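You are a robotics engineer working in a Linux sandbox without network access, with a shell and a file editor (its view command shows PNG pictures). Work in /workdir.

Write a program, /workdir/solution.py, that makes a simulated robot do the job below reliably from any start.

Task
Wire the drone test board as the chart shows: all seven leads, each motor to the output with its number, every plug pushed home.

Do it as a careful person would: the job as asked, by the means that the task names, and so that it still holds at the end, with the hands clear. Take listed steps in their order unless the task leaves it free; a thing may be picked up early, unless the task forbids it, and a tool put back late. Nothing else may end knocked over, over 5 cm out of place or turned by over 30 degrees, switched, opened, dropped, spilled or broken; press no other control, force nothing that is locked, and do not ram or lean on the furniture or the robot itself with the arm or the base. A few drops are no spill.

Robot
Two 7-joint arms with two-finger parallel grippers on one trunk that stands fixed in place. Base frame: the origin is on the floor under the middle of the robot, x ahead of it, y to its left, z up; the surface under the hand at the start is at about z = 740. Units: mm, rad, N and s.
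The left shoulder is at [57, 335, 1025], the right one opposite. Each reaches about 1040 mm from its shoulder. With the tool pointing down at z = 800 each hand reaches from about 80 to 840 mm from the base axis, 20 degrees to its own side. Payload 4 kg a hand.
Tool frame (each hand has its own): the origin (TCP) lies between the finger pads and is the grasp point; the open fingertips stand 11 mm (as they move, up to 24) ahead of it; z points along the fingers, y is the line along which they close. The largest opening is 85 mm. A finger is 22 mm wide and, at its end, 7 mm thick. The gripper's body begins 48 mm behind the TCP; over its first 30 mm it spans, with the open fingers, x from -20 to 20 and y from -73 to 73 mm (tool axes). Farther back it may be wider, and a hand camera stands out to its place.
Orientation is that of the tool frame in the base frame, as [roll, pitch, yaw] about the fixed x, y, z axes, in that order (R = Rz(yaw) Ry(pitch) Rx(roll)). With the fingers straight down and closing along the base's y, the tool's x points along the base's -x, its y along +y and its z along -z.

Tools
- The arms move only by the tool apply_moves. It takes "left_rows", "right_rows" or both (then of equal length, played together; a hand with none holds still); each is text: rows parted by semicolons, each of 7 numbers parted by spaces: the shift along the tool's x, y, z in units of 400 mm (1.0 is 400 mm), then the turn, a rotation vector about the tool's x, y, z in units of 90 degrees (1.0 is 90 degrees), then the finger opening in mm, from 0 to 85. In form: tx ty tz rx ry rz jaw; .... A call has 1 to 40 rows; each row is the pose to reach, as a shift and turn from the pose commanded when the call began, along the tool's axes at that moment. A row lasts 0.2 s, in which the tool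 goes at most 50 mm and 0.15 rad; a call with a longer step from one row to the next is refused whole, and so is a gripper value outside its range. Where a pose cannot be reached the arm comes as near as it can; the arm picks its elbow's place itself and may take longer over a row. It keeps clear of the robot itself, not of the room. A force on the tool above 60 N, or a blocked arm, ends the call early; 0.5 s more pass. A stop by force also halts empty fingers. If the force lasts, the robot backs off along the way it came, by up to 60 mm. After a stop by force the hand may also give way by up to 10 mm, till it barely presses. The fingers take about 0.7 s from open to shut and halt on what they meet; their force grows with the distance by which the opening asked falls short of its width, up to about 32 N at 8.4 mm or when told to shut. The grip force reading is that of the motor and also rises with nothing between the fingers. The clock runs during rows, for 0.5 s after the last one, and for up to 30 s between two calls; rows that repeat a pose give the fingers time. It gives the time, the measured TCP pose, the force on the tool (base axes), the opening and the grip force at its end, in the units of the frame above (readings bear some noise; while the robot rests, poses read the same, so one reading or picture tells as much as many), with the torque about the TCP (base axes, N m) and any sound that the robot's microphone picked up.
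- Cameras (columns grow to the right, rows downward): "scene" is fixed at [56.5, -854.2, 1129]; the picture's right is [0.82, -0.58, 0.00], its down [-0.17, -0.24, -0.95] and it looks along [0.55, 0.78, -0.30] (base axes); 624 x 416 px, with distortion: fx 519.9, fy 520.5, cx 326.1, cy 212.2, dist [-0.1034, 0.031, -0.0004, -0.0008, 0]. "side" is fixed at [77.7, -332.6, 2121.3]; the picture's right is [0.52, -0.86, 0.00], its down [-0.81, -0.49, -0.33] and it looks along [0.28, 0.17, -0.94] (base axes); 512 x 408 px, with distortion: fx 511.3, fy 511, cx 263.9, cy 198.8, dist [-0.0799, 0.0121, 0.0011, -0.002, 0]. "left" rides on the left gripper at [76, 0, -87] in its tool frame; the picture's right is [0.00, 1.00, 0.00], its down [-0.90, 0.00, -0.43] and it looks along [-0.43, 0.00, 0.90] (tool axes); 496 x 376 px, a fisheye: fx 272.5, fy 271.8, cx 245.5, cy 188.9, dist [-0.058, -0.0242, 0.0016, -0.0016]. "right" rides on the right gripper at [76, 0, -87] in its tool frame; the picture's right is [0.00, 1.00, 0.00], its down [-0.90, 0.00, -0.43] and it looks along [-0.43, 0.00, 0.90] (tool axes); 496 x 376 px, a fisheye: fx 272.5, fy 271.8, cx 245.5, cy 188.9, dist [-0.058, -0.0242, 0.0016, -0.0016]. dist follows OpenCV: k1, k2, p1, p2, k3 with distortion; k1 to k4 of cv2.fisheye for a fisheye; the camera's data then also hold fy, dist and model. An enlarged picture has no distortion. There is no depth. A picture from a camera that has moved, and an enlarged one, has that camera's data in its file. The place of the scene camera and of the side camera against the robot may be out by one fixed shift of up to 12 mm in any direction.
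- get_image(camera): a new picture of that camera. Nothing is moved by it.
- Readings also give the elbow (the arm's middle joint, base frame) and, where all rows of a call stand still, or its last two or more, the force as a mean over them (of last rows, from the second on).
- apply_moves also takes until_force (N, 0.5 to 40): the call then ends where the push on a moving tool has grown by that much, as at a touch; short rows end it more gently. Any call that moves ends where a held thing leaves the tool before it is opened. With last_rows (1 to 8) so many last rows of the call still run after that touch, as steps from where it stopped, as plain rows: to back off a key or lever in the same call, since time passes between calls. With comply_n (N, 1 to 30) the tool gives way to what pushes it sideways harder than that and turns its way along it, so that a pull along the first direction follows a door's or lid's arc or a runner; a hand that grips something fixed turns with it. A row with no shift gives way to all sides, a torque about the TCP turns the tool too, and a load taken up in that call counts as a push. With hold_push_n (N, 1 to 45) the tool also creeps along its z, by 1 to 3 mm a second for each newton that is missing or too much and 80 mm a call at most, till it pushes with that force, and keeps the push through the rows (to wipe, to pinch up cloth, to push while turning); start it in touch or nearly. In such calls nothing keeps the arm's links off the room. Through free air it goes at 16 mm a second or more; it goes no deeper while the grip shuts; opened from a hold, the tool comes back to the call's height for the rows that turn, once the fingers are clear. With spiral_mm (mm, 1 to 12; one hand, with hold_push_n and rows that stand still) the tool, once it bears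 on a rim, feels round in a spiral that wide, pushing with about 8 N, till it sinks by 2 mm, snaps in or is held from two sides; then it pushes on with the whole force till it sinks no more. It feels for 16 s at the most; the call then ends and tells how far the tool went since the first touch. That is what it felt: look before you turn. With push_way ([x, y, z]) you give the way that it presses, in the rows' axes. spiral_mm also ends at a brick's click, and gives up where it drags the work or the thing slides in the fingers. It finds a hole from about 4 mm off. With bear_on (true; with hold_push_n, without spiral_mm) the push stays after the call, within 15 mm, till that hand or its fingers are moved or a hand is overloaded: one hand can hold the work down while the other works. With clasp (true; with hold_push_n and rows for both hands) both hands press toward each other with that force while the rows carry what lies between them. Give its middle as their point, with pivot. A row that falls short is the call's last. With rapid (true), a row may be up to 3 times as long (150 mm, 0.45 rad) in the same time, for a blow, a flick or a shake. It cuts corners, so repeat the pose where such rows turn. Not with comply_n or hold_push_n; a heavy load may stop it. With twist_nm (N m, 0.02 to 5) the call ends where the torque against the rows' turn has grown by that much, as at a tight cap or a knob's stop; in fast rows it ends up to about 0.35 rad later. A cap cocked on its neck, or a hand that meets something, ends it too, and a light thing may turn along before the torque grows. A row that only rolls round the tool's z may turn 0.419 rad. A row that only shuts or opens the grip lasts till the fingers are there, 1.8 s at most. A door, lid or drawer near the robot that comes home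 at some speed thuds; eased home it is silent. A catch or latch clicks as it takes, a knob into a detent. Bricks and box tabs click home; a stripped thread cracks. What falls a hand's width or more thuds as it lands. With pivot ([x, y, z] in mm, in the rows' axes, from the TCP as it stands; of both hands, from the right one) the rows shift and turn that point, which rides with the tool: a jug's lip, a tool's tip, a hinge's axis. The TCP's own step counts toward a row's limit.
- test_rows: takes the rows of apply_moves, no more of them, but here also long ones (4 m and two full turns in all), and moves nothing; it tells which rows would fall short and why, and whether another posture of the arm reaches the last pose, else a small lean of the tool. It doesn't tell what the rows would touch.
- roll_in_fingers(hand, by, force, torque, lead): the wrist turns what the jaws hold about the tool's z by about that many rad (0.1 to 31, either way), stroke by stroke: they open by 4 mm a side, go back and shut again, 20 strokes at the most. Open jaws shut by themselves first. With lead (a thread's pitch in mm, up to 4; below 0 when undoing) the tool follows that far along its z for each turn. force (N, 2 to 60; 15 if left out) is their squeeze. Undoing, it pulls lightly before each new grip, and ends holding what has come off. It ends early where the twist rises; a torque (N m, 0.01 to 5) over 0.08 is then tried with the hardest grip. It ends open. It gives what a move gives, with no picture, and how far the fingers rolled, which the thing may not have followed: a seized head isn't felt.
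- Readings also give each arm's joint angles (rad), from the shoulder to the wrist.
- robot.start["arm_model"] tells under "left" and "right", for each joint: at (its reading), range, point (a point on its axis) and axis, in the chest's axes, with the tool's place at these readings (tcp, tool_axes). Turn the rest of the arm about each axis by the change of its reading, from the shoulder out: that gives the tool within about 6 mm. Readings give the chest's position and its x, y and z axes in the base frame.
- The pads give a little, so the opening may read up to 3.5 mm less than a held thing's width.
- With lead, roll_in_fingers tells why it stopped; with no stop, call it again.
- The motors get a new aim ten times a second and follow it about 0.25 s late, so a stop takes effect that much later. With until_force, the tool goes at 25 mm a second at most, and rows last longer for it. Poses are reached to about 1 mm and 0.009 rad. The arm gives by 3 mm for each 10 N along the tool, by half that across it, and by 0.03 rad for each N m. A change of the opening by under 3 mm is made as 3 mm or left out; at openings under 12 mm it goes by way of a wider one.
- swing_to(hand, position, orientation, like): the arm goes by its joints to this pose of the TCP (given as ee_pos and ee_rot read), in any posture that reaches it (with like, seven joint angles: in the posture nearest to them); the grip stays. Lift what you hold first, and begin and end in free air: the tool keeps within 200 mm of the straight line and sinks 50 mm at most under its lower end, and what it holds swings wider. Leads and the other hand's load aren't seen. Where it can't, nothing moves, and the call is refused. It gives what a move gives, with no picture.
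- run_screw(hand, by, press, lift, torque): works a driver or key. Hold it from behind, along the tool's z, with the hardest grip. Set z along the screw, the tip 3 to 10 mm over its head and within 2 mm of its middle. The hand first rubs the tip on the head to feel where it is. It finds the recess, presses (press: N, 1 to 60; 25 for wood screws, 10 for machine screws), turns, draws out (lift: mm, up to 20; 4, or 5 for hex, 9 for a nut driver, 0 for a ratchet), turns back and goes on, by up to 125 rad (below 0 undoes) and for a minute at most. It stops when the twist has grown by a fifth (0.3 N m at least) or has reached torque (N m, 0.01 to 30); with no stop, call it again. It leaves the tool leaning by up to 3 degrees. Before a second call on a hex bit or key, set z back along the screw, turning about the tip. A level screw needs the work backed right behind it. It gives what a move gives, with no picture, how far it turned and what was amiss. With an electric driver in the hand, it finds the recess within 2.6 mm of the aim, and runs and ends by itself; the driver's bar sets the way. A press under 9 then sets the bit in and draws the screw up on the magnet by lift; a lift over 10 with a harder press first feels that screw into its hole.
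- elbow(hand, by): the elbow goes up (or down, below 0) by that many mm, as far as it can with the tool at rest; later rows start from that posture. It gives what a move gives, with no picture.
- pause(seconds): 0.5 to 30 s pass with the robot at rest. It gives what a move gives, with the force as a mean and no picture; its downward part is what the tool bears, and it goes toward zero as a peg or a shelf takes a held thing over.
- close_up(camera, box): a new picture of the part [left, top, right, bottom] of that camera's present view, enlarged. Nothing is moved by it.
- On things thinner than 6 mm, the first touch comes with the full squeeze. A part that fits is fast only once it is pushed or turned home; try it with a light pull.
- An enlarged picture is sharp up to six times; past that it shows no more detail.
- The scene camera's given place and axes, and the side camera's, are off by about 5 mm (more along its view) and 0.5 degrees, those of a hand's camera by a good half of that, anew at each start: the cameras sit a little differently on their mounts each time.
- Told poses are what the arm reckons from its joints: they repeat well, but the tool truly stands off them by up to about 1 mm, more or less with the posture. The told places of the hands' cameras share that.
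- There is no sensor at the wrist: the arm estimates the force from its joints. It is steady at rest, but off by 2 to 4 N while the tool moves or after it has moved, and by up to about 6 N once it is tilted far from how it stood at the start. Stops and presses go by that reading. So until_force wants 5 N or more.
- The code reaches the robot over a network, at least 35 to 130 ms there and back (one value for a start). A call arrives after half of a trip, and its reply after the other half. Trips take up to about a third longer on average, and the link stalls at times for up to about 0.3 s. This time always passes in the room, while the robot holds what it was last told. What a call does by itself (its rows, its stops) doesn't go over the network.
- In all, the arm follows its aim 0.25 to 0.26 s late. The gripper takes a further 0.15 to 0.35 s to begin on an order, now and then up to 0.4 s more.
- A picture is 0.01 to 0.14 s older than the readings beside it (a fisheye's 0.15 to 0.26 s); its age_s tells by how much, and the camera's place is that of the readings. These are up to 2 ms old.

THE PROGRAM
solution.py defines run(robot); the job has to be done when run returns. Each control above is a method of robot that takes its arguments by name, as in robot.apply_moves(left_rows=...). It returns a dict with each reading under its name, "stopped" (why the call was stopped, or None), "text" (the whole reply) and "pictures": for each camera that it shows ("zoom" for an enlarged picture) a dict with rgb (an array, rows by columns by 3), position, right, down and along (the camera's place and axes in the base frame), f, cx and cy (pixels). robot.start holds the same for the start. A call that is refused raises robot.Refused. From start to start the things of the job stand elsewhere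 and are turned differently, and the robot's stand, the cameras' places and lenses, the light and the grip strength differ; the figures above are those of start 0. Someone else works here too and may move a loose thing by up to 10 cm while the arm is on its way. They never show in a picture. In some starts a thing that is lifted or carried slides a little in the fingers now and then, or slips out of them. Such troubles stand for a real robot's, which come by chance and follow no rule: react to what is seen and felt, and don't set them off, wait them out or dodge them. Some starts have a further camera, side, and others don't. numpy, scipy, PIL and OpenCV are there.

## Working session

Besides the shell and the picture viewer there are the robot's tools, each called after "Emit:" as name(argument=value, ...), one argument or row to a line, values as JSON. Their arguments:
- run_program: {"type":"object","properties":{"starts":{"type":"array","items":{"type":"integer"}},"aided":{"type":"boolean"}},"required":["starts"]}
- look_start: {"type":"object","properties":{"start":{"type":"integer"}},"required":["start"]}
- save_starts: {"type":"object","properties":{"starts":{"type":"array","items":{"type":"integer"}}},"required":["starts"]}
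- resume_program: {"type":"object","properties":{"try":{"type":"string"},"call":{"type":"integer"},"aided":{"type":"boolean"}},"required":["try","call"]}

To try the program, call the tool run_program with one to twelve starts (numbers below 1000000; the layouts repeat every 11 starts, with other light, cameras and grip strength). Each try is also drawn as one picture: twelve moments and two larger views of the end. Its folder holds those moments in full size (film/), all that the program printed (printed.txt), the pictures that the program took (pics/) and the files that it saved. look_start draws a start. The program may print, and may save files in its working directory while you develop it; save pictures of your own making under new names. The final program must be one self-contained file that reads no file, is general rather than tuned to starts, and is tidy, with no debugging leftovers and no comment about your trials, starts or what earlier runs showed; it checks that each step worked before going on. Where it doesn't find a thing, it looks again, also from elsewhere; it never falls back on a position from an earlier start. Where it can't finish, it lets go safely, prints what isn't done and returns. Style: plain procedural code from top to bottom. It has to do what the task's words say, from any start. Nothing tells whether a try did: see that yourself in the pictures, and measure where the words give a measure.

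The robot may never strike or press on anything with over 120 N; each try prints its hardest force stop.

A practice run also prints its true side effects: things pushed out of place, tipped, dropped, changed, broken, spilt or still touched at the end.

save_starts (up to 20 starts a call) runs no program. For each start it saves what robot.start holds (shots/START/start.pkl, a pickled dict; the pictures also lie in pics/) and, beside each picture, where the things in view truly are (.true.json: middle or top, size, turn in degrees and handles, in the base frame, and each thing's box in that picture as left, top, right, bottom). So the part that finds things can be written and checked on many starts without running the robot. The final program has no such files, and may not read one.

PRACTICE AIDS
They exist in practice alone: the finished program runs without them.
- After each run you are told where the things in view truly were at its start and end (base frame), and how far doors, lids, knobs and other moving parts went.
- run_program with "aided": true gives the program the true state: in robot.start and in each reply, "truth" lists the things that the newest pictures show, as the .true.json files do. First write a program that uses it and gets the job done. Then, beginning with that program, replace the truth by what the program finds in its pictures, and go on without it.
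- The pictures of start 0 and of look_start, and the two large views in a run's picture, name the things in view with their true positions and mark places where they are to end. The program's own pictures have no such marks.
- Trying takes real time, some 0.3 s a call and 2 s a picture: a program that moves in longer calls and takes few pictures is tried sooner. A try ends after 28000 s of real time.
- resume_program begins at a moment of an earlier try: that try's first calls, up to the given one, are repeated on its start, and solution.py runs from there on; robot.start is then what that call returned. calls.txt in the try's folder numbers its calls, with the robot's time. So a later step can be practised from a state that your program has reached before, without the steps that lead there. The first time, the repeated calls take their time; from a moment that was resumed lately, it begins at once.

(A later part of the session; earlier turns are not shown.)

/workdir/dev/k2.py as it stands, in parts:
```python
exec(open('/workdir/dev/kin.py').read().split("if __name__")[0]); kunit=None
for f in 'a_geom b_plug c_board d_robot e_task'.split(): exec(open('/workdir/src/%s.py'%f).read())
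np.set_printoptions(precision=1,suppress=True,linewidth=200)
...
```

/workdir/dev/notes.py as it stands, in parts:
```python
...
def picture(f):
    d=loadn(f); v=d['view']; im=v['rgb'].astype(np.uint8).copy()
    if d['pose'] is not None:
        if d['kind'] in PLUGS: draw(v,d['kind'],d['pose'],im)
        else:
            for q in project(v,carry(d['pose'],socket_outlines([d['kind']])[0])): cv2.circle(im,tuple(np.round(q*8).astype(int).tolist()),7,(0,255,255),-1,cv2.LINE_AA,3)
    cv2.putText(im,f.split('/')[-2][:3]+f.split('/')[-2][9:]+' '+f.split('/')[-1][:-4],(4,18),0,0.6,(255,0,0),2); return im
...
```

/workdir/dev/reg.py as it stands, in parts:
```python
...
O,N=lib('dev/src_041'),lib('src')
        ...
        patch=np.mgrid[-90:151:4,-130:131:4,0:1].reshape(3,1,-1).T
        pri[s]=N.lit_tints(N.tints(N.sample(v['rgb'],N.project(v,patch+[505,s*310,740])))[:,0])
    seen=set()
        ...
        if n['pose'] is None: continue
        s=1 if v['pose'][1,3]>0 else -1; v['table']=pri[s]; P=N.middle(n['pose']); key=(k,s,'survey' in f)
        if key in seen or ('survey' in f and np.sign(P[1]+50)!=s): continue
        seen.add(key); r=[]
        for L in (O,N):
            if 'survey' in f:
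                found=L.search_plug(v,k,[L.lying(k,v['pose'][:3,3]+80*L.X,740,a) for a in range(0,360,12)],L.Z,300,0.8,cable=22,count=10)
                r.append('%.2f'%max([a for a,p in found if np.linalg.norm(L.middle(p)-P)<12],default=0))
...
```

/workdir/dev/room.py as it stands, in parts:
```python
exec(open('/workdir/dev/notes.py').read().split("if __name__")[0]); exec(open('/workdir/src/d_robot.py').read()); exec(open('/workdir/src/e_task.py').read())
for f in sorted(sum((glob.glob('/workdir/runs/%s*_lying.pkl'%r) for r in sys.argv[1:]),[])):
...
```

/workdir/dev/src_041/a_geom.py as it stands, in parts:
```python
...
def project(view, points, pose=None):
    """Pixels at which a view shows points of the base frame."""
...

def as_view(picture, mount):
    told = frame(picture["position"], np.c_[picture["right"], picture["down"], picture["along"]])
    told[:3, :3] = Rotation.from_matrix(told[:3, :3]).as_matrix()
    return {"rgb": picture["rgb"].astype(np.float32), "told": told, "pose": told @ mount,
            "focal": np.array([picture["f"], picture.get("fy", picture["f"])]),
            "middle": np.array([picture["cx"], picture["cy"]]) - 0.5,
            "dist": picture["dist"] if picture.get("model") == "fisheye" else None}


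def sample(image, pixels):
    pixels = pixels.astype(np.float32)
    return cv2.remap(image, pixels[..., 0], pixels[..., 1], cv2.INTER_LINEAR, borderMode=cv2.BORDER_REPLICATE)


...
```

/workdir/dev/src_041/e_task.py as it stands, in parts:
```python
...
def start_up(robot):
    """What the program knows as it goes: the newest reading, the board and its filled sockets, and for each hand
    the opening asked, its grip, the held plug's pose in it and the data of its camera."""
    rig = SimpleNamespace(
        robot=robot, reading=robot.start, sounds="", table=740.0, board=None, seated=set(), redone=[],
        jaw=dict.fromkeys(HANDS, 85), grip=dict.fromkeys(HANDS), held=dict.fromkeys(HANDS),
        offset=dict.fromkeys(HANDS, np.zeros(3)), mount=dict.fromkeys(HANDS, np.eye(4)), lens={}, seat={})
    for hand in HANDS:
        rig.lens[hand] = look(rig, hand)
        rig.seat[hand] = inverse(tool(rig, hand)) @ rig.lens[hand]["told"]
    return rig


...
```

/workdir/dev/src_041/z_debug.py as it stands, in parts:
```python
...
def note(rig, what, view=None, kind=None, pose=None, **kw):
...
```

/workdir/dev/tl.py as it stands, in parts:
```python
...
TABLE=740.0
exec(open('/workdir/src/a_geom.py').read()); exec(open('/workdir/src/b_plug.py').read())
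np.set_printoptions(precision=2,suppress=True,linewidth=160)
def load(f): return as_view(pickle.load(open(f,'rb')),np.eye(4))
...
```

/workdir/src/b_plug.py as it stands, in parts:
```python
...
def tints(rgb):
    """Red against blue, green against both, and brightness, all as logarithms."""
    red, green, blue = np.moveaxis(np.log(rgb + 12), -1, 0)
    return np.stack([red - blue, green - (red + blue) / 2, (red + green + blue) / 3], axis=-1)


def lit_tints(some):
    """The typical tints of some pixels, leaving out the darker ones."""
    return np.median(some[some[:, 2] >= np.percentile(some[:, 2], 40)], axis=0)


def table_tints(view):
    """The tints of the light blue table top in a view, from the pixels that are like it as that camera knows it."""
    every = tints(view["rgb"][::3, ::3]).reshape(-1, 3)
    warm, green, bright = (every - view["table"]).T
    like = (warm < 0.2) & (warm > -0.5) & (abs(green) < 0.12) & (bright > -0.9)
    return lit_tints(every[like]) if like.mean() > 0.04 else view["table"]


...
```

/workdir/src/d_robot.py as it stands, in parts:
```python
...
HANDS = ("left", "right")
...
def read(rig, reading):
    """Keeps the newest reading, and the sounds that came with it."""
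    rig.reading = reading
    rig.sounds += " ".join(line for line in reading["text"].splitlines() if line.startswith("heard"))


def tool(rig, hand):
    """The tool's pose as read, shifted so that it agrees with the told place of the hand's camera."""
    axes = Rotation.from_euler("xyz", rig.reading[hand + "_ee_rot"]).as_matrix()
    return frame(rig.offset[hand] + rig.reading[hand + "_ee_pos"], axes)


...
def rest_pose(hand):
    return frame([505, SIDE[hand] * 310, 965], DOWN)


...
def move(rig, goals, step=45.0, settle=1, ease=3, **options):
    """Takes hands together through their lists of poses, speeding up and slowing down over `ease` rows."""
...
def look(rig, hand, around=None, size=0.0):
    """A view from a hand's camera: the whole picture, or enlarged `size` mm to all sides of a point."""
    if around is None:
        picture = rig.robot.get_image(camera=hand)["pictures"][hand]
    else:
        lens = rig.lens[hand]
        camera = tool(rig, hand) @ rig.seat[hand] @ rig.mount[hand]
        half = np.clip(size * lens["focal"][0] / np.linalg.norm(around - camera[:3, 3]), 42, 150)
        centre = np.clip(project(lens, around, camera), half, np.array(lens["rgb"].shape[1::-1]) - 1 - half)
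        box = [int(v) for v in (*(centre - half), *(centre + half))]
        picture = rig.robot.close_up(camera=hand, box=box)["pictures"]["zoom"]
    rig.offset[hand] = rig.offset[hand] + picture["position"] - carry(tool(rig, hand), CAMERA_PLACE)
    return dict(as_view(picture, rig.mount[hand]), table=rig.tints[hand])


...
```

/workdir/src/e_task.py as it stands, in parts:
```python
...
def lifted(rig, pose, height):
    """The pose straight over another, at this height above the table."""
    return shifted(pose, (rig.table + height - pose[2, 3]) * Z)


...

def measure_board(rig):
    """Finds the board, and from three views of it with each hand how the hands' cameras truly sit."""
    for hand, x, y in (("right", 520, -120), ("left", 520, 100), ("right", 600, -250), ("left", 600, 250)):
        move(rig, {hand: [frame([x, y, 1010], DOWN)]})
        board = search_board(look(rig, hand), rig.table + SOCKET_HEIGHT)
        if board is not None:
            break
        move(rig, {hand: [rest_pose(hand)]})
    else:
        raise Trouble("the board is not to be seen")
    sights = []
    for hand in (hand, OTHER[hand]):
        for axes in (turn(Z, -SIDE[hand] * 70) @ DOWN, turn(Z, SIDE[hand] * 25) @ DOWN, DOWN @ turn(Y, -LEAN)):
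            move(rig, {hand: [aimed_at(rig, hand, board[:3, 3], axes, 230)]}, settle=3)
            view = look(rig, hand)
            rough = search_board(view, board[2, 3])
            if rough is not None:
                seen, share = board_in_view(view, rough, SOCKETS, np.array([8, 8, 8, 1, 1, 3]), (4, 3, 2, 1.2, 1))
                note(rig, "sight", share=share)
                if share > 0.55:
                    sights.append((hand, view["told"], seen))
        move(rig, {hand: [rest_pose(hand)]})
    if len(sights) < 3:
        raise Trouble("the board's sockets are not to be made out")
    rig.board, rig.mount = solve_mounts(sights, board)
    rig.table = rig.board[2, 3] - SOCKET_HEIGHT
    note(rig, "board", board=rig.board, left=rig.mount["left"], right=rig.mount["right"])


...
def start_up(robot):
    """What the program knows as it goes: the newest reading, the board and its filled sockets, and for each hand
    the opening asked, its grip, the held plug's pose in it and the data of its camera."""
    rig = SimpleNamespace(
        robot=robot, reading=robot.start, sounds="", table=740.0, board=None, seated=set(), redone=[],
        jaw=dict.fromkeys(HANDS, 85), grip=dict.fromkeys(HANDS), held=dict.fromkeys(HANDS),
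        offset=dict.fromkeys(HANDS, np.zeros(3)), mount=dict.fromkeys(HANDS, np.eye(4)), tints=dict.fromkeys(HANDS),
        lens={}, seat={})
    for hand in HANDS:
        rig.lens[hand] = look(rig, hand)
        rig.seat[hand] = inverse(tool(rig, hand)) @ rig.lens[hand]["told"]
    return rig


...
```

View /workdir/v/a.png

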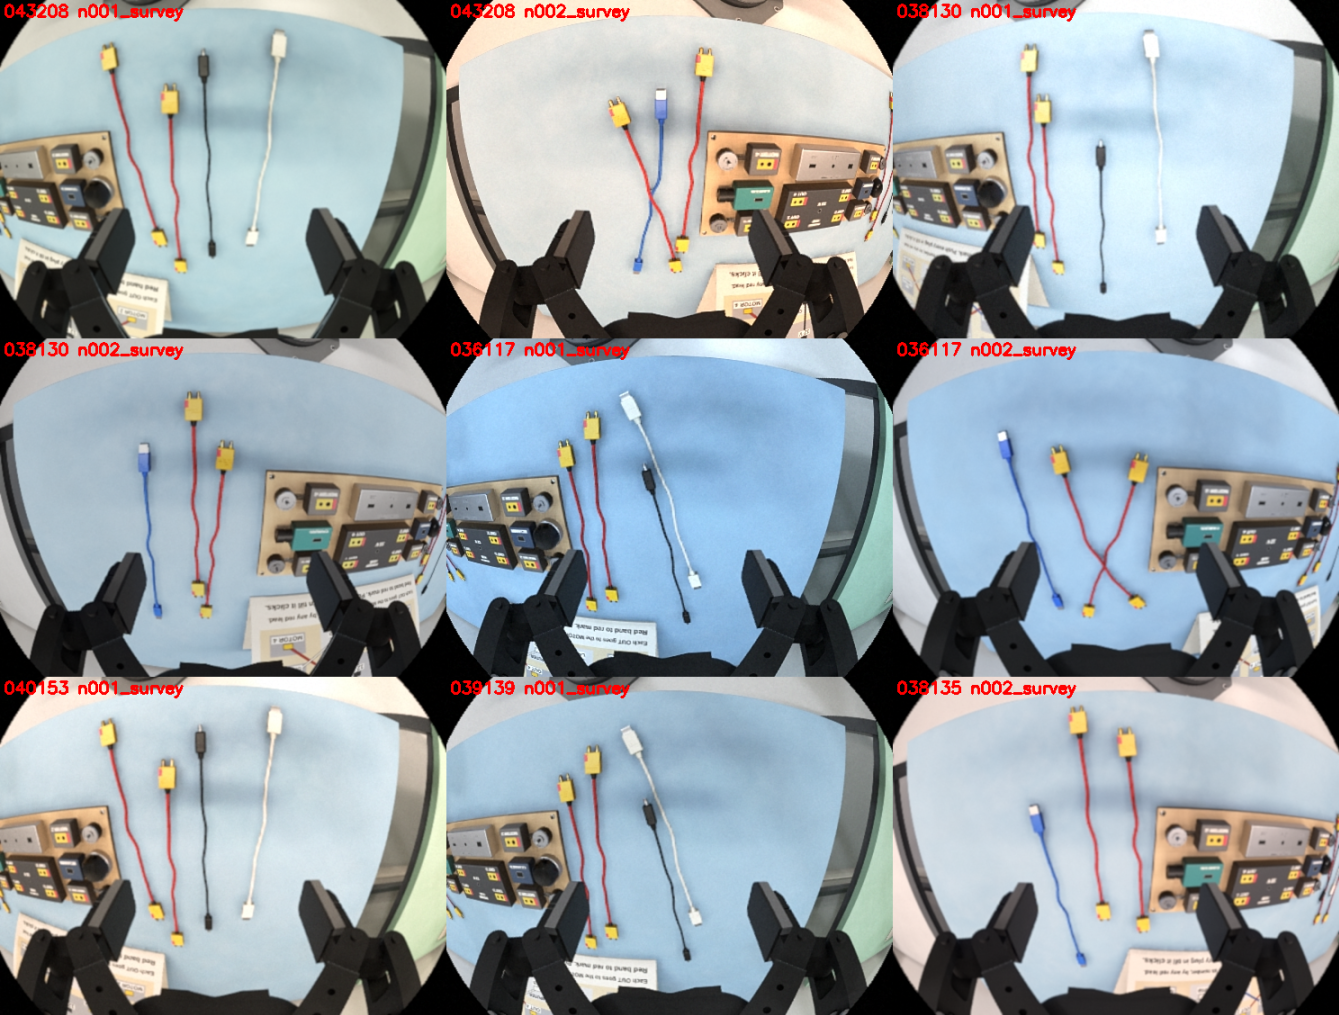

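```bash
cd /workdir && mkdir -p dev/src_tints && cp src/* dev/src_tints/ && cp dev/src_041/* src/ && cat > dev/priors.py <<'E'
import sys,glob,pickle,types,numpy as np,cv2
m={}
exec(''.join(open('src/%s.py'%n).read() for n in ('a_geom','b_plug','c_board','d_robot','e_task')),m); N=types.SimpleNamespace(**m)
def loadn(f):
    d=pickle.load(open(f,'rb')); d['view']['rgb']=cv2.imdecode(d['view']['rgb'],1).astype(np.float32); return d
rows=[]
for d in sorted(glob.glob('runs/0[34]*')):
    F=sorted(glob.glob(d+'/n00[12]_survey.pkl'))
    if len(F)<2 or int(d[5:8])<36: continue
    for f in F:
        v=loadn(f)['view']; s=1 if v['pose'][1,3]>0 else -1
        patch=np.mgrid[-90:151:4,-130:131:4,0:1].reshape(3,1,-1).T
        t=N.tints(N.sample(v['rgb'],N.project(v,patch+[505,s*310,740])))[:,0]
        rows.append((d[5:].replace('_start','_'),s,np.median(t,axis=0),N.table_tints(v['rgb'])))
A=np.array([r[2] for r in rows]); print(len(A),A.mean(0),A.std(0))
for k in (0,1,2):
    o=np.argsort(A[:,k])
    for i in [*o[:5],*o[-7:]]: print(k,rows[i][0],rows[i][1],np.round(rows[i][2],2),None if rows[i][3] is None else np.round(rows[i][3],2))
E
python3 dev/priors.py
```

```text
118 [-0.24324994  0.02700026  5.3080554 ] [0.06777907 0.01111029 0.09476372]
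0 036_117 1 [-0.44  0.03  5.27] [-0.43  0.03  5.32]
0 039_141 1 [-0.4   0.03  5.25] [-0.39  0.03  5.29]
0 039_139 -1 [-0.39  0.06  5.34] [-0.38  0.06  5.4 ]
0 039_141 -1 [-0.36  0.02  5.16] [-0.36  0.02  5.25]
0 039_146 -1 [-0.36  0.03  5.24] [-0.36  0.03  5.36]
0 040_155 1 [-0.14  0.01  5.39] [-0.13  0.01  5.42]
0 037_125 1 [-0.13  0.04  5.53] [-0.13  0.06  5.54]
0 038_132 -1 [-0.12  0.03  5.51] [-0.12  0.05  5.55]
0 038_135 -1 [-0.12  0.01  5.34] [-0.11  0.01  5.41]
0 040_153 1 [-0.1   0.02  5.41] [-0.1   0.02  5.43]
0 036_110 1 [-0.09  0.02  5.54] [-0.11  0.03  5.54]
0 043_208 -1 [0.02 0.01 5.4 ] None
1 040_154 -1 [-0.2   0.    5.32] [-0.19  0.    5.41]
1 038_135 -1 [-0.12  0.01  5.34] [-0.11  0.01  5.41]
1 039_137 1 [-0.35  0.01  5.31] [-0.34  0.01  5.35]
1 043_205 -1 [-0.3   0.01  5.38] [-0.29  0.02  5.44]
1 036_113 -1 [-0.25  0.01  5.32] [-0.24  0.01  5.4 ]
1 043_202 -1 [-0.21  0.04  5.3 ] [-0.2   0.04  5.36]
1 036_115 -1 [-0.33  0.04  5.3 ] [-0.32  0.05  5.38]
1 037_123 1 [-0.34  0.05  5.36] [-0.33  0.05  5.4 ]
1 039_148 -1 [-0.28  0.05  5.21] [-0.27  0.05  5.29]
1 043_208 1 [-0.15  0.05  5.34] [-0.14  0.05  5.39]
1 040_157 -1 [-0.2   0.06  5.48] [-0.17  0.08  5.53]
1 039_139 -1 [-0.39  0.06  5.34] [-0.38  0.06  5.4 ]
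2 039_143 1 [-0.26  0.04  5.06] [-0.25  0.04  5.09]
2 037_124 1 [-0.27  0.03  5.1 ] [-0.26  0.03  5.15]
2 043_204 -1 [-0.29  0.02  5.13] [-0.28  0.03  5.21]
2 036_114 1 [-0.24  0.04  5.14] [-0.24  0.04  5.18]
2 040_152 1 [-0.23  0.02  5.14] [-0.22  0.02  5.21]
2 037_121 1 [-0.21  0.03  5.47] [-0.19  0.03  5.5 ]
2 040_157 -1 [-0.2   0.06  5.48] [-0.17  0.08  5.53]
2 039_147 1 [-0.2   0.03  5.48] [-0.17  0.04  5.51]
2 038_130 1 [-0.17  0.03  5.5 ] [-0.16  0.03  5.51]
2 038_132 -1 [-0.12  0.03  5.51] [-0.12  0.05  5.55]
2 037_125 1 [-0.13  0.04  5.53] [-0.13  0.06  5.54]
2 036_110 1 [-0.09  0.02  5.54] [-0.11  0.03  5.54]
```

```bash
cd /workdir && python3 - <<'E'
import re
def sub(f,a,b):
    s=open(f).read(); assert s.count(a)==1,(f,a,s.count(a)); open(f,'w').write(s.replace(a,b))
sub('src/a_geom.py','def as_view(picture, mount):','def as_view(picture, mount, gains):')
sub('src/a_geom.py','''return {"rgb": picture["rgb"].astype(np.float32), "told"''','''return {"rgb": np.float32(np.minimum(picture["rgb"] * gains, 255)), "told"''')
sub('src/d_robot.py','as_view(picture, rig.mount[hand])','as_view(picture, rig.mount[hand], rig.gains[hand])')
sub('src/e_task.py','''def measure_board(rig):''','''def balance_colours(rig):
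    """Takes a strong warm cast out of each hand's pictures, so that the table top looks light blue in them."""
    move(rig, {hand: [rest_pose(hand)] for hand in HANDS})
    patch = np.mgrid[-90:151:4, -130:131:4, 0:1].reshape(3, 1, -1).T
    for hand in HANDS:
        view = look(rig, hand)
        pixels = project(view, patch + lifted(rig, tool(rig, hand), 0)[:3, 3])
        cast = max(np.median(tints(sample(view["rgb"], pixels))[..., 0]) + 0.17, 0)
        rig.gains[hand] = rig.gains[hand] * np.exp(cast / 2 * np.array([-1, 0, 1]))
        note(rig, "balance", cast=cast)


def measure_board(rig):''')
sub('src/e_task.py','''mount=dict.fromkeys(HANDS, np.eye(4)), lens={}, seat={})''','''mount=dict.fromkeys(HANDS, np.eye(4)),
        gains=dict.fromkeys(HANDS, np.ones(3)), lens={}, seat={})''')
sub('src/e_task.py','''            measure_board(rig)
''','''            balance_colours(rig)
            measure_board(rig)
''')
s=open('dev/reg.py').read()
s=s.replace("pri[s]=N.lit_tints(N.tints(N.sample(v['rgb'],N.project(v,patch+[505,s*310,740])))[:,0])","pri[s]=np.exp(max(np.median(N.tints(N.sample(v['rgb'],N.project(v,patch+[505,s*310,740])))[...,0])+0.17,0)/2*np.array([-1,0,1]))")
s=s.replace("v['table']=pri[s]; ","v0=v; ").replace("        for L in (O,N):\n","        for L in (O,N):\n            v=v0 if L is O else dict(v0,rgb=np.float32(np.minimum(v0['rgb']*pri[s],255)))\n")
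open('dev/reg.py','w').write(s)
E
nproc; for r in 043_208 040_153 036_110 038_132 038_135 037_125; do python3 dev/reg.py $r > /tmp/reg_$r.txt 2>&1 & done; wait; cat /tmp/reg_*.txt
```

```text
2
036_110 [0.96 1.   1.04] [0.99 1.   1.01]
   S redR .53>.53; redL .50>.48; blaL .57>.57
   H redL .63/.09>.64/.08; redR .62/.17>.62/.17; blaR .72/.16>.72/.16; blaL .66/.24>.66/.24
037_125 [0.98 1.   1.02] [1. 1. 1.]
   S redR .47>.47; blaL .42>.40; redL .46>.47; whiL .59>.37; bluR .78>.78
   H redL .62/.04>.62/.04; redR .51/.11>.51/.11; blaR .66/.24>.66/.24; blaL .58/.21>.59/.21; whiR .50/.20>.50/.20; whiL .76/.19>.75/.18; bluL .66/.22>.66/.22; bluR .62/.06>.62/.06
038_132 [1. 1. 1.] [0.98 1.   1.02]
   S redL .45>.45; redR .51>.49; blaL .38>.38; whiL .54>.54; bluR .67>.66
   H redR .63/.25>.64/.25; redL .54/.18>.54/.18; blaR .68/.16>.68/.15; blaL .82/.22>.82/.22; whiR .49/.23>.49/.28; whiL .81/.28>.81/.28; bluL .71/.23>.71/.23; bluR .57/.06>.57/.07
038_135 [1. 1. 1.] [0.97 1.   1.03]
   S redL .53>.53; blaL .51>.51; redR .45>.45; whiL .63>.63; bluR .70>.70
   H redR .64/.06>.65/.06; redL .47/.20>.47/.20; blaR .70/.20>.70/.20; blaL .78/.21>.78/.21; whiR .52/.26>.52/.23; whiL .80/.26>.80/.26; bluL .72/.23>.72/.23; bluR .59/.05>.59/.05
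040_153 [0.97 1.   1.04] [1. 1. 1.]
   S redL .54>.54; blaL .43>.45; redR .46>.46; whiL .61>.62; bluR .83>.83
   H redR .69/.28>.69/.28; redL .43/.18>.43/.18; blaR .73/.19>.73/.19; blaL .83/.20>.82/.22; whiR .52/.25>.52/.25; whiL .79/.16>.80/.16; bluL .66/.21>.66/.21; bluR .57/.06>.57/.06
043_208 [0.99 1.   1.01] [0.91 1.   1.1 ]
   S blaL .42>.42; whiL .64>.64; redL .51>.51; bluR .00>.00; redR .20>.54
   H redR .20/.04>.71/.05; redL .54/.17>.54/.17; blaR .21/.06>.78/.18; blaL .81/.21>.81/.21
```

```bash
cd /workdir && python3 - <<'E'
import sys,glob,pickle,types,numpy as np,cv2
m={}
exec(''.join(open('src/%s.py'%n).read() for n in ('a_geom','b_plug','c_board','d_robot','e_task')),m); N=types.SimpleNamespace(**m)
def loadn(f):
    d=pickle.load(open(f,'rb')); d['view']['rgb']=cv2.imdecode(d['view']['rgb'],1).astype(np.float32); return d
for r in '043_208 040_153 036_110 038_132 038_135 037_125 038_130 040_155 036_117'.split():
    d='runs/'+r.replace('_','_start')
    for f in sorted(glob.glob(d+'/n00[12]_survey.pkl')):
        v=loadn(f)['view']; s=1 if v['pose'][1,3]>0 else -1
        patch=np.mgrid[-90:151:4,-130:131:4,0:1].reshape(3,1,-1).T
        t=N.tints(N.sample(v['rgb'],N.project(v,patch+[505,s*310,740])))[:,0]
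        print(r,s,np.round(np.percentile(t[:,0],[10,20,30,50]),2),np.round(np.median(t[:,2]),2))
E
grep -n "blue" runs/043_start208/log.txt | head; grep -n -B6 "lying blue" runs/043_start208/log.txt | cut -c1-200 | head -30
```

```text
043_208 1 [-0.18 -0.17 -0.16 -0.15] 5.34
043_208 -1 [-0.02 -0.01  0.    0.02] 5.4
040_153 1 [-0.13 -0.12 -0.11 -0.1 ] 5.41
040_153 -1 [-0.33 -0.31 -0.3  -0.29] 5.35
036_110 1 [-0.19 -0.17 -0.14 -0.09] 5.54
036_110 -1 [-0.19 -0.17 -0.16 -0.14] 5.44
038_132 1 [-0.33 -0.31 -0.3  -0.27] 5.26
038_132 -1 [-0.27 -0.22 -0.18 -0.12] 5.51
038_135 1 [-0.32 -0.31 -0.3  -0.28] 5.4
038_135 -1 [-0.17 -0.15 -0.13 -0.12] 5.34
037_125 1 [-0.25 -0.23 -0.19 -0.13] 5.53
037_125 -1 [-0.3  -0.29 -0.28 -0.26] 5.28
038_130 1 [-0.22 -0.21 -0.19 -0.17] 5.5
038_130 -1 [-0.22 -0.2  -0.19 -0.17] 5.23
040_155 1 [-0.19 -0.17 -0.16 -0.14] 5.39
040_155 -1 [-0.26 -0.24 -0.23 -0.22] 5.39
036_117 1 [-0.47 -0.46 -0.45 -0.44] 5.27
036_117 -1 [-0.34 -0.34 -0.33 -0.32] 5.27
99:n028 t=148.9 c=95 lying blue at [ 768.8 -362.7  746.5] axis [ 0.98 -0.2  -0.04] yaw -192 merits=[1.23 1.24 1.24 0.81 0.78 0.78] edge=False band=0.02
107:t=162.1 c=101 scrambled blue frm=[ 768.82 -362.71] to=[ 760.96 -364.29]
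93-n025 t=140.5 c=89 survey None found=[(0.17, 488.0, -318.0)]
94-  c90 t=143.5 apply  l [505.4 309.9 965. ] q=[ 1.6 -2.1 -1.6 -1. ] sw=74 F=[0.1, -1.9, -0.8] w=85.0 | r [ 505.6 -309.6  965.5] q=[ 1.6 -2.2 -1.6 -0.9] sw=66 F=[0.8, -0.7, 0.9] w=85.0
95-n026 t=143.5 c=91 survey None found=[]
96-n027 t=143.5 c=92 survey None found=[]
97-  c93 t=146.9 apply  l [505.2 310.  965. ] q=[ 1.6 -2.1 -1.6 -1. ] sw=74 F=[0.0, -1.7, -1.3] w=85.0 | r [ 730.  -359.4  966.6] q=[ 0.4 -2.  -1.8 -0.2] sw=73 F=[1.2, -1.5, 0.2] w=35.3
98-  c94 t=148.9 apply  r [ 764.8 -360.7  847.8] q=[ 0.4 -1.9 -1.7 -0.2] sw=73 F=[0.8, -0.4, -0.7] w=35.3
99:n028 t=148.9 c=95 lying blue at [ 768.8 -362.7  746.5] axis [ 0.98 -0.2  -0.04] yaw -192 merits=[1.23 1.24 1.24 0.81 0.78 0.78] edge=False band=0.02
```

```bash
cd /workdir && python3 - <<'E'
def sub(f,a,b):
    s=open(f).read(); assert s.count(a)==1,(f,a,s.count(a)); open(f,'w').write(s.replace(a,b))
sub('src/e_task.py','''cast = max(np.median(tints(sample(view["rgb"], pixels))[..., 0]) + 0.17, 0)''','''cast = max(np.percentile(tints(sample(view["rgb"], pixels))[..., 0], 20) + 0.16, 0)''')
E
grep -n "TROUBLE" runs/043_start20[0-7]/log.txt | cut -c1-220; cat dev/L.sh
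```

```text
runs/043_start200/log.txt:398:t=583.2 c=327 TROUBLE the fingers missed the lying plug grip={'left': None, 'right': None} stuck=0
runs/043_start200/log.txt:421:t=613.2 c=347 TROUBLE the fingers missed the lying plug grip={'left': None, 'right': None} stuck=1
runs/043_start200/log.txt:481:t=687.5 c=404 TROUBLE no red lead is to be seen grip={'left': None, 'right': None} stuck=5
runs/043_start200/log.txt:541:t=761.6 c=461 TROUBLE no red lead is to be seen grip={'left': None, 'right': None} stuck=9
runs/043_start200/log.txt:603:t=838.0 c=520 TROUBLE no red lead is to be seen grip={'left': None, 'right': None} stuck=3
runs/043_start201/log.txt:236:t=351.2 c=209 TROUBLE a plug has slid in the fingers grip={'left': 'good', 'right': 'poor'} stuck=0
runs/043_start201/log.txt:438:t=637.5 c=371 TROUBLE stopped in row 7 (right hand): the held thing left the tool; the commanded pose is now the measured one grip={'left': 'flat', 'right': 'good'} stuck=0
runs/043_start201/log.txt:540:t=767.8 c=451 TROUBLE stopped in row 6 (right hand): the held thing left the tool; the commanded pose is now the measured one grip={'left': None, 'right': 'flat'} stuck=0
runs/043_start201/log.txt:558:t=787.5 c=466 TROUBLE stopped in row 6 (right hand): the held thing left the tool; the commanded pose is now the measured one grip={'left': None, 'right': 'flat'} stuck=1
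runs/043_start201/log.txt:696:t=1002.0 c=579 TROUBLE the right hand ended 28 mm and 4 degrees short of its goal grip={'left': 'flat', 'right': 'good'} stuck=0
runs/043_start201/log.txt:700:t=1010.0 c=582 TROUBLE the right hand ended 14 mm and 5 degrees short of its goal grip={'left': 'flat', 'right': 'poor'} stuck=1
runs/043_start201/log.txt:826:t=1210.4 c=691 TROUBLE stopped in row 9 (right hand): the held thing left the tool; the commanded pose is now the measured one grip={'left': None, 'right': 'flat'} stuck=0
runs/043_start202/log.txt:241:t=366.0 c=210 TROUBLE stopped in row 7 (left hand): the held thing left the tool; the commanded pose is now the measured one grip={'left': 'good', 'right': 'good'} stuck=0
runs/043_start202/log.txt:456:t=679.2 c=389 TROUBLE a plug has slid in the fingers grip={'left': 'poor', 'right': 'good'} stuck=0
runs/043_start204/log.txt:432:t=646.3 c=381 TROUBLE the fingers missed the hanging plug grip={'left': 'flat', 'right': None} stuck=0
runs/043_start204/log.txt:450:t=678.6 c=399 TROUBLE the fingers missed the hanging plug grip={'left': 'flat', 'right': None} stuck=1
runs/043_start204/log.txt:467:t=709.8 c=416 TROUBLE the fingers missed the hanging plug grip={'left': 'flat', 'right': None} stuck=2
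runs/043_start204/log.txt:491:t=760.4 c=437 TROUBLE the fingers missed the lying plug grip={'left': None, 'right': None} stuck=0
runs/043_start204/log.txt:507:t=779.3 c=450 TROUBLE the fingers missed the lying plug grip={'left': None, 'right': None} stuck=1
runs/043_start204/log.txt:523:t=798.0 c=463 TROUBLE the fingers missed the lying plug grip={'left': None, 'right': None} stuck=2
runs/043_start204/log.txt:771:t=1149.5 c=674 TROUBLE the hanging plug faces the wrong way grip={'left': 'flat', 'right': None} stuck=3
runs/043_start206/log.txt:98:t=150.5 c=87 TROUBLE the fingers missed the lying plug grip={'left': None, 'right': None} stuck=0
#!/bin/sh
# L.sh run_start from to
grep -v -E "hardest press|stops so far" /workdir/runs/$(echo $1 | sed 's/_/_start/')/log.txt | awk -v a=$2 -v b=$3 '{ if (match($0, /(^  c|c=)[0-9]+/)) { s=substr($0,RSTART,RLENGTH); gsub(/[^0-9]/,"",s); c=s+0 } if (c>=a && c<=b) print }' | sed -E 's/ F=\[[^]]*\]//g; s/ +/ /g; s/\[ /[/g; s/ apply / /; s/\{.hand.: //' | cut -c1-${4:-200}
```

```bash
cd /workdir && dev/L.sh 043_204 360 420 210 | grep -v "^ c.*\(pause\|elbow\)"; echo; dev/L.sh 043_200 305 410 170 | grep -v "^ c"
```

```text
 c360 t=602.9 l [528.2 322.9 965.5] q=[1.5 -2.1 -1.7 -0.9] sw=79 w=35.2 | r [505.7 -311. 965.8] q=[1.6 -2.1 -1.7 -1. ] sw=76 w=85.2
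 c361 t=604.8 l [528.3 322.8 844.2] q=[1.7 -1.9 -1.5 -1. ] sw=79 w=35.2
n094 t=604.8 c=362 lying black at [535.4 325.3 744.5] axis [-1. -0.01 -0. ] yaw 0 TRUE [0.5 -1.3 0.4] tilt 90/90 merits=[0.8 0.82 0.82 0.61 0.57 0.62] edge=False band=0.54
t=604.8 c=362 room crowded=0.01 shift=(0, 0)
 c363 t=607.0 l [535.3 325.6 781.3] q=[1.7 -1.8 -1.5 -1. ] sw=79 w=25.2
 c364 t=608.7 {'until_force': 8} l [535.5 325.7 764.2] q=[1.7 -1.7 -1.4 -1. ] sw=78 w=25.2
 c365 t=610.1 l [535.5 325.5 764.6] q=[1.7 -1.7 -1.4 -1. ] sw=78 w=12.8
 c366 t=613.3 l [645.8 327.1 1095.2] q=[0.6 -2.1 -2. -0.4] sw=73 w=12.8
 c367 t=617.8 l [449.7 390. 1089.1] q=[1.5 -2.4 -1.7 1. ] sw=58 w=13.2
 c368 t=622.2 l [445.1 70.4 1084.3] q=[1.3 -2.5 -1.7 0.4] sw=50 w=13.2 | r [464.5 -110.2 966.1] q=[1.7 -2. -1.6 0.5] sw=111 w=85.2
n095 t=628.8 c=372 hanging black at [446.3 16.6 816.8] axis [0. 0. -1.] yaw -256 TRUE [1.5 0.6 -0.2] tilt 2/0 swing=0.71 score=0.62
 c374 t=634.2 r [426.3 -110.1 965.4] q=[2. -2.1 -0.9 -0. ] sw=74 w=85.2
n096 t=634.2 c=375 wide None 
n097 t=634.2 c=376 second black at [446.3 14.7 817.6] axis [-0. 0.04 -1. ] yaw -268 TRUE [1.8 -1.6 -0.5] tilt 2/2 share=0.78
t=634.2 c=376 pose away=-1.77 ahead=2.13 aside=-0.01
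 c378 t=638.9 r [448.1 -24.5 880.2] q=[1.9 -1.8 -1.1 0.1] sw=90 w=60.0
n098 t=638.9 c=379 closer black at [446.8 13.7 817.8] axis [0. 0.04 -1. ] yaw -269 TRUE [1.7 -1.2 -0.2] tilt 2/2 share=0.79
 c380 t=640.8 r [447. 5.4 834.7] q=[1.9 -1.7 -1. 0. ] sw=89 w=60.0
 c381 t=646.3 r [447. 5.2 834.8] q=[1.9 -1.7 -1. 0. ] sw=89 w=33.6
t=646.3 c=381 TROUBLE the fingers missed the hanging plug grip={'left': 'flat', 'right': None} stuck=0
 c383 t=649.1 r [447. 5.2 834.8] q=[1.9 -1.7 -1. 0. ] sw=89 w=35.2
 c384 t=650.9 r [446.2 -28.5 992.3] q=[1.8 -2.1 -1.2 0.1] sw=92 w=35.2
 c385 t=654.3 r [506.1 -311.3 966.4] q=[1.6 -2.2 -1.5 -0.8] sw=61 w=35.2
 c386 t=658.1 l [445.2 70.5 1085.3] q=[1.3 -2.5 -1.7 0.4] sw=50 w=12.8 | r [433.2 -111. 965.5] q=[2. -2. -1.2 0. ] sw=91 w=85.2
n099 t=664.6 c=390 hanging black at [504.9 -60.7 895.7] axis [0. 0.77 -0.64] yaw -231 swing=0.0 score=0.54
 c391 t=668.6 r [397.2 -96.9 965.4] q=[2.2 -1.9 -0.8 -0.8] sw=58 w=85.2
n100 t=668.6 c=392 wide None 
n101 t=668.6 c=393 second black at [445.9 7.7 818.3] axis [0. 0.01 -1. ] yaw 89 TRUE [1.7 -0.1 -0.7] tilt 0/1 share=0.86
t=668.6 c=393 pose away=0.73 ahead=0.52 aside=0.02
 c395 t=673.2 r [422.5 -64. 923.3] q=[2.1 -1.7 -1.2 -0.5] sw=95 w=60.4
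 c396 t=675.2 r [445.6 -30.4 881.5] q=[1.9 -1.7 -1.2 -0. ] sw=100 w=60.4
n102 t=675.2 c=397 closer black at [445.8 7.6 818.4] axis [-0. 0.01 -1. ] yaw 90 TRUE [1.6 -0.2 -0.6] tilt 0/0 share=0.89
 c398 t=677.1 r [445.9 -0.3 835.6] q=[1.9 -1.6 -1.2 -0. ] sw=99 w=60.4
 c399 t=678.6 r [445.8 -0.3 835.6] q=[1.9 -1.6 -1.2 -0. ] sw=99 w=21.6
t=678.6 c=399 TROUBLE the fingers missed the hanging plug grip={'left': 'flat', 'right': None} stuck=1
 c401 t=681.4 r [445.8 -0.3 835.6] q=[1.9 -1.6 -1.2 -0. ] sw=99 w=34.8
 c402 t=683.1 r [445.9 -32.5 991.5] q=[1.8 -1.9 -1.4 0. ] sw=101 w=34.8
 c403 t=686.5 r [506.7 -311.2 965.3] q=[1.6 -2.1 -1.6 -0.9] sw=74 w=34.8
 c404 t=691.3 l [445.1 70.2 1084.8] q=[1.3 -2.5 -1.7 0.4] sw=50 w=12.8 | r [486.6 -101.6 966. ] q=[1.4 -2.1 -1.7 0.8] sw=112 w=85.2
n103 t=697.8 c=408 hanging black at [447.4 1. 816.8] axis [-0.36 0.68 -0.64] yaw -192 TRUE [-1.1 -3.5 1.4] tilt 1/50 swing=0.71 score=0.55
 c410 t=703.0 r [447.7 -112.4 965.1] q=[1.8 -2.3 -1.1 0.4] sw=81 w=85.2
n104 t=703.0 c=411 wide None 
n105 t=703.0 c=412 second black at [444.9 6.9 817.6] axis [-0.01 0.01 -1. ] yaw -268 TRUE [1.9 -1. -0.5] tilt 1/1 share=0.9
t=703.0 c=412 pose away=-1.6 ahead=0.72 aside=-0.28
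 c413 t=706.3 r [446.9 -30.4 881.4] q=[1.9 -2.1 -0.8 0.2] sw=73 w=60.4
n106 t=706.3 c=414 closer black at [445.1 6.5 817.7] axis [-0.01 0.01 -1. ] yaw -269 TRUE [1.5 -0.8 -0.3] tilt 0/1 share=0.92
 c415 t=708.2 r [445.8 -1.7 834.6] q=[1.9 -1.9 -0.7 0.2] sw=71 w=60.4
 c416 t=709.8 r [445.7 -1.6 834.6] q=[1.9 -1.9 -0.7 0.2] sw=70 w=21.6
t=709.8 c=416 TROUBLE the fingers missed the hanging plug grip={'left': 'flat', 'right': None} stuck=2
 c418 t=712.5 r [445.6 -1.6 834.6] q=[1.9 -1.9 -0.7 0.2] sw=70 w=35.6
 c419 t=714.3 r [446.1 -34.2 991.8] q=[1.8 -2.3 -1.1 0.3] sw=76 w=35.6
 c420 t=717.6 r [505.4 -311.1 964.9] q=[1.6 -2.5 -1.3 -0.7] sw=44 w=35.6

t=551.0 c=305 above tip=[0.11 -0.24 1.54]
t=552.0 c=306 push tip=[0.37 0.07 -2.74] force=[-2.4 1.9 8.4] tilt=[0.15 -0.17 -0.19]
t=553.1 c=307 push tip=[0.17 -0.04 -4.97] force=[-2.4 2. 10.7] tilt=[0.15 0.05 -0.3 ]
 >> heard: snap
t=554.1 c=308 push tip=[0.16 0.06 -9.72] force=[-2.7 0.9 11.4] tilt=[0.1 0.63 0.14]
t=555.2 c=309 eased tip=[0.2 -0.02 -9.71] force=[-1. 0.2 -0.5] grip=35.0
t=561.1 c=312 seated computer 12 V 
n070 t=563.0 c=314 survey None found=[(0.19, 706.0, 30.0)]
n071 t=563.0 c=315 survey None found=[(0.21, 805.0, -272.0), (0.18, 556.0, -388.0), (0.17, 556.0, -373.0), (0.17, 707.0, -61.0), (0.15, 554.0, -361.0)]
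n072 t=568.4 c=318 lying red at [811.5 -267.7 746.6] axis [0.9 0.43 -0.01] yaw -154 TRUE [-1.6 1. -2. ] tilt 90/90 merits=[1.1 1.1 0.9 0.46 0.44 0.43] edge=False band=1.0
t=568.4 c=318 room crowded=0.52 shift=(-16, 4)
n073 t=573.5 c=321 survey None found=[(0.23, 721.0, 64.0), (0.2, 721.0, -22.0)]
n074 t=573.5 c=322 survey None found=[(0.34, 556.0, -370.0), (0.22, 722.0, -185.0), (0.21, 722.0, -97.0)]
n075 t=579.0 c=325 lying red at [553.5 -379.5 746.8] axis [-0.95 -0.31 -0.08] yaw 18 TRUE [9.6 1.6 4.6] tilt 90/85 merits=[0.59 0.55 0.33 0.49 0.38 0.35] edge=False band=
t=579.0 c=325 room crowded=0.37 shift=(8, 4)
 >> stopped in row 5 (right hand): the force on the tool changed by as much as was asked; the commanded pose now lies on the row's line, as far along as the tool got
t=583.2 c=327 TROUBLE the fingers missed the lying plug grip={'left': None, 'right': None} stuck=0
n076 t=593.0 c=334 survey None found=[(0.19, 705.0, 30.0)]
n077 t=593.0 c=335 survey None found=[(0.23, 805.0, -272.0), (0.19, 555.0, -388.0), (0.18, 707.0, -62.0), (0.18, 555.0, -373.0)]
n078 t=598.5 c=338 lying red at [811.4 -267.5 746.5] axis [0.9 0.43 -0.01] yaw -154 TRUE [-1.5 1.2 -2. ] tilt 90/90 merits=[1.11 1.11 0.8 0.48 0.48 0.47] edge=False band=
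t=598.5 c=338 room crowded=0.58 shift=(-16, 4)
n079 t=603.6 c=341 survey None found=[(0.24, 722.0, 63.0), (0.2, 722.0, -23.0)]
n080 t=603.6 c=342 survey None found=[(0.37, 556.0, -369.0), (0.22, 722.0, -185.0), (0.21, 722.0, -97.0)]
n081 t=609.0 c=345 lying red at [553.7 -379.6 746.8] axis [-0.95 -0.31 -0.08] yaw 18 TRUE [9.8 1.4 4.7] tilt 90/85 merits=[0.49 0.57 0.4 0.51 0.35 0.34] edge=False band=-
t=609.0 c=345 room crowded=0.24 shift=(-16, 4)
t=613.2 c=347 TROUBLE the fingers missed the lying plug grip={'left': None, 'right': None} stuck=1
n082 t=623.0 c=354 survey None found=[(0.19, 705.0, 30.0)]
n083 t=623.0 c=355 survey None found=[(0.22, 805.0, -273.0), (0.21, 557.0, -386.0), (0.18, 555.0, -373.0), (0.17, 707.0, -63.0)]
n084 t=627.9 c=358 lying red at [554.3 -380.2 746.5] axis [-0.96 -0.26 -0.11] yaw 15 TRUE [10.4 3. 5.6] tilt 90/84 merits=[0.47 0.51 0.28 0.43 0.33 0.43] edge=False band=
n085 t=635.7 c=362 lying red at [812. -268.7 746.4] axis [0.9 0.44 -0. ] yaw -154 TRUE [-1.4 -0.1 -2. ] tilt 90/90 merits=[1.09 1.09 1.12 0.43 0.47 0.39] edge=False band=
t=635.7 c=362 room crowded=0.37 shift=(-16, 4)
n086 t=640.8 c=365 survey None found=[(0.23, 722.0, 64.0), (0.19, 723.0, -24.0)]
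n087 t=640.8 c=366 survey None found=[(0.35, 555.0, -367.0), (0.22, 721.0, -185.0), (0.21, 721.0, -97.0)]
n088 t=646.2 c=369 lying red at [550.9 -380.6 750. ] axis [-0.95 -0.28 -0.14] yaw -15 TRUE [4.2 -5.8 2.5] tilt 90/82 merits=[0.39 0.44 0.4 0.52 0.36 0.33] edge=True band=
n089 t=650.5 c=372 survey None found=[]
n090 t=650.5 c=373 survey None found=[(0.46, 812.0, -268.0), (0.41, 841.0, -328.0), (0.24, 682.0, -151.0), (0.2, 686.0, -61.0), (0.19, 551.0, -383.0), (0.18, 553.0, -372.
n091 t=655.4 c=376 lying red at [840.8 -329. 746.4] axis [0.99 0.13 0.01] yaw -173 TRUE [-1.4 0.9 -1.9] tilt 90/90 merits=[1.12 1.12 1.12 0.3 0.31 0.28] edge=False band=1
t=655.4 c=376 room crowded=0.0 shift=(0, 0)
n092 t=660.4 c=379 survey None found=[]
n093 t=660.4 c=380 survey None found=[(0.29, 557.0, -378.0)]
n094 t=663.6 c=382 survey None found=[(0.21, 705.0, 32.0)]
n095 t=663.6 c=383 survey None found=[(0.34, 551.0, -384.0), (0.31, 551.0, -362.0), (0.27, 805.0, -269.0), (0.19, 705.0, -64.0)]
n096 t=667.0 c=385 survey None found=[(0.22, 717.0, 65.0), (0.2, 719.0, -20.0)]
n097 t=667.0 c=386 survey None found=[(0.28, 553.0, -392.0), (0.25, 551.0, -359.0), (0.23, 716.0, -184.0), (0.21, 716.0, -99.0), (0.17, 713.0, 24.0)]
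n098 t=670.5 c=388 survey None found=[]
n099 t=670.5 c=389 survey None found=[(0.38, 835.0, -328.0), (0.32, 809.0, -269.0), (0.31, 548.0, -381.0), (0.19, 553.0, -371.0), (0.18, 680.0, -154.0), (0.16, 685.0, -60
n100 t=673.9 c=391 survey None found=[]
n101 t=673.9 c=392 survey None found=[(0.33, 551.0, -375.0)]
n102 t=677.1 c=394 survey None found=[(0.18, 706.0, 28.0)]
n103 t=677.1 c=395 survey None found=[(0.22, 554.0, -387.0), (0.21, 804.0, -273.0), (0.18, 556.0, -372.0), (0.17, 707.0, -62.0)]
n104 t=680.5 c=397 survey None found=[(0.24, 722.0, 64.0), (0.19, 722.0, -23.0)]
n105 t=680.5 c=398 survey None found=[(0.36, 555.0, -367.0), (0.21, 720.0, -185.0), (0.2, 719.0, -99.0)]
n106 t=684.1 c=400 survey None found=[]
n107 t=684.1 c=401 survey None found=[(0.46, 812.0, -270.0), (0.4, 840.0, -330.0), (0.23, 683.0, -150.0), (0.21, 685.0, -62.0), (0.2, 550.0, -385.0)]
n108 t=687.5 c=403 survey None found=[]
n109 t=687.5 c=404 survey None found=[(0.3, 555.0, -378.0)]
t=687.5 c=404 TROUBLE no red lead is to be seen grip={'left': None, 'right': None} stuck=5
```

```bash
cd /workdir && ls runs/042_start5000 | head -20; cat runs/041_start5000/printed.txt; grep -n "TROUBLE" runs/042_start5000/log.txt | head; sed -n '/c20[0-9] /p' runs/043_start201/log.txt | cut -c1-260
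```

```text
calls.txt
film
film.png
printed.txt
solution.py
OUT 2 to MOTOR 2: stopped in row 7 (right hand): the held thing left the tool
USB to CAMERA: the right hand ended 30 mm and 5 degrees short of its goal
USB to CAMERA: the right hand ended 17 mm and 6 degrees short of its goal
LAN to SCANNER: stopped in row 14 (right hand): the held thing left the tool
LAN to SCANNER: stopped in row 9 (right hand): the held thing left the tool
All seven leads are plugged in.
  c200 t=335.1 apply  r [443.3 -38.7 930.5] q=[ 1.8 -2.  -1.2  0.2] sw=88 F=[0.9, -0.7, 2.5] w=60.5
  c201 t=336.7 apply  r [443.3 -38.2 930.6] q=[ 1.8 -2.  -1.2  0.2] sw=88 F=[0.9, -0.9, 2.4] w=20.8
  c203 t=337.9 apply  l [ 470.2  -30.9 1160.1] q=[ 2.1  1.2 -1.   0.2] sw=86 F=[-1.1, 2.3, -2.2] w=20.8 | r [452.2 -67.1 956.4] q=[ 1.8 -2.  -1.3  0.2] sw=90 F=[1.4, -0.3, 1.1] w=20.8
  c204 t=343.1 apply  l [459.5  95.6 940.5] q=[ 1.8 -2.2 -1.   0.4] sw=76 F=[-1.5, 1.8, -0.6] w=20.8 | r [458.4 -95.2 940.9] q=[ 1.9 -2.  -1.2  0.2] sw=92 F=[2.1, 1.1, 1.0] w=20.8
  c205 t=346.7 apply  l [ 503.1   87.7 1010.4] q=[ 1.8 -2.1 -0.9 -1.4] sw=22 F=[-1.0, 1.4, -2.0] w=21.1 | r [ 502.4  -88.8 1010.6] q=[ 1.9 -1.9 -1.2 -1.6] sw=44 F=[-1.1, 1.0, -0.9] w=7.1
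  c206 t=349.3 elbow {'hand': 'left', 'by': -157.1026651769731} l [ 503.    87.6 1009.9] q=[ 1.8 -1.6 -1.7 -1.7] sw=75 F=[-0.9, 2.3, 0.5] w=21.1
  c208 t=351.2 elbow {'hand': 'right', 'by': -110.72918792365499} r [ 502.3  -88.8 1010.5] q=[ 1.9 -1.6 -1.7 -1.7] sw=73 F=[-0.2, 0.5, 0.0] w=3.1grep: runs/042_start5000/log.txt: No such file or directory
```

```bash
cd /workdir && sed -n '/ c5[67][0-9] /p;/c=5[67][0-9] /p' runs/043_start201/log.txt | cut -c1-250; head -30 runs/042_start5000/printed.txt | cut -c1-250
```

```text
  c560 t=962.5 apply  l [422.5 309.9 764.8] q=[ 2.1 -1.7 -1.5 -1.1] sw=83 F=[-0.6, 1.4, -0.3] w=17.1
  c561 t=965.6 apply  l [ 529.8  276.4 1094. ] q=[ 1.2 -2.3 -1.8 -0.5] sw=66 F=[-1.3, 1.6, -1.8] w=16.7
  c562 t=969.6 apply  l [ 450.4  390.8 1089.6] q=[ 1.5 -2.4 -1.7  1. ] sw=59 F=[1.3, 1.5, -0.3] w=17.1
  c563 t=974.0 apply  l [ 538.6    4.  1083.7] q=[ 0.7 -2.1 -1.9  1.8] sw=69 F=[-1.2, 1.1, -0.5] w=17.1 | r [ 463.7 -109.6  965.7] q=[ 1.7 -2.  -1.6  0.4] sw=115 F=[2.1, 0.1, 1.5] w=85.2
  c564 t=980.5 pause {'seconds': 6.0} 
n130 t=980.5 c=567 hanging white across at [469.3 -12.5 816.6] axis [-0.18 -0.38 -0.91] yaw -259 swing=0.0 score=0.49
  c568 t=984.2 elbow {'hand': 'right', 'by': 110.36769567612926} r [ 463.8 -109.9  965.9] q=[ 1.7 -2.2 -1.3  0.6] sw=91 F=[2.2, 0.2, 2.3] w=85.2
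  c569 t=986.3 apply  r [ 424.  -110.   965.2] q=[ 2.  -2.1 -0.9 -0. ] sw=75 F=[0.8, 0.2, 2.5] w=85.2
n131 t=986.3 c=570 wide None 
n132 t=986.3 c=571 second white across at [470.9 -16.4 821.3] axis [ 0.01  0.02 -1.  ] yaw -251 share=0.88
t=986.3 c=571 pose away=-18.62 ahead=1.1 aside=1.0
  c572 t=989.2 elbow {'hand': 'right', 'by': -60.32185696766621} r [ 423.8 -109.8  965.2] q=[ 2.  -2.  -1.1 -0.2] sw=89 F=[-0.4, -0.2, 2.3] w=85.2
  c573 t=990.9 apply  r [452.7 -81.  924.6] q=[ 1.9 -2.  -1.2  0.2] sw=95 F=[2.4, -2.4, 1.9] w=60.5
  c574 t=992.7 apply  r [481.6 -53.4 883.9] q=[ 1.6 -2.  -1.3  0.6] sw=99 F=[2.2, -0.8, 3.0] w=60.5
n133 t=992.7 c=575 closer white across at [470.9 -16.2 821.1] axis [ 0.01  0.02 -1.  ] yaw -251 share=0.92
  c576 t=994.6 apply  r [472.7 -23.9 838.1] q=[ 1.7 -1.9 -1.2  0.6] sw=98 F=[2.2, -0.6, 1.9] w=60.5
  c577 t=996.1 apply  r [472.8 -24.  838.3] q=[ 1.7 -1.9 -1.2  0.6] sw=98 F=[2.1, -0.5, 2.0] w=9.9
n134 t=996.1 c=578 held white across at [471.6 -16.  821.2] axis [ 0.01  0.02 -1.  ] yaw -251 share=0.89 moved=[ 0.  -0.4  0.   0.3  0.  -0. ] grip=[-0.2 -0.4  0.5  0.3  0.2 -0. ]
  c579 t=1002.0 apply  l [454.7  93.  961.4] q=[ 1.9 -2.4 -0.7  0.7] sw=75 F=[1.6, 1.2, 29.5] w=16.7 | r [ 459.8   42.2 1158. ] q=[ 2.2  1.2 -0.9  0.3] sw=88 F=[1.3, 1.7, -27.5] w=2.5
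t=1002.0 c=579 TROUBLE the right hand ended 28 mm and 4 degrees short of its goal grip={'left': 'flat', 'right': 'good'} stuck=0
t: 767.6
left_ee_pos: [455.0, 92.7, 964.2]
left_ee_rot: [3.119, 0.824, 1.559]
left_force: [1.8, -0.4, 31.0]
left_wrist_torque: [-0.75, 0.09, -0.46]
left_gripper_width: 16.8
left_finger_force: 41.3
left_joint angles: [-0.773, 1.187, -1.651, 1.936, -2.368, -0.764, 0.595]
left_elbow: [329.1, 608.8, 1187.9]
right_ee_pos: [462.9, 43.1, 1157.2]
right_ee_rot: [-0.553, -0.773, -1.201]
right_force: [0.4, 1.8, -32.7]
right_wrist_torque: [0.15, -0.34, 0.25]
right_gripper_width: 2.0
right_finger_force: 41.2
right_joint angles: [-0.379, 1.703, -1.433, 2.152, 1.166, -0.873, 0.286]
right_elbow: [444.1, -494.0, 974.9]
left joints allow a turn about the tool's z of: [2.967, -4.189]
right joints allow a turn about the tool's z of: [4.014, -3.316]
chest position: [0.1, -0.0, 1024.9]
chest axes: [[1.0, 0.0, 0.0], [0.0, 1.0, 0.0], [0.0, 0.0, 1.0]]
```

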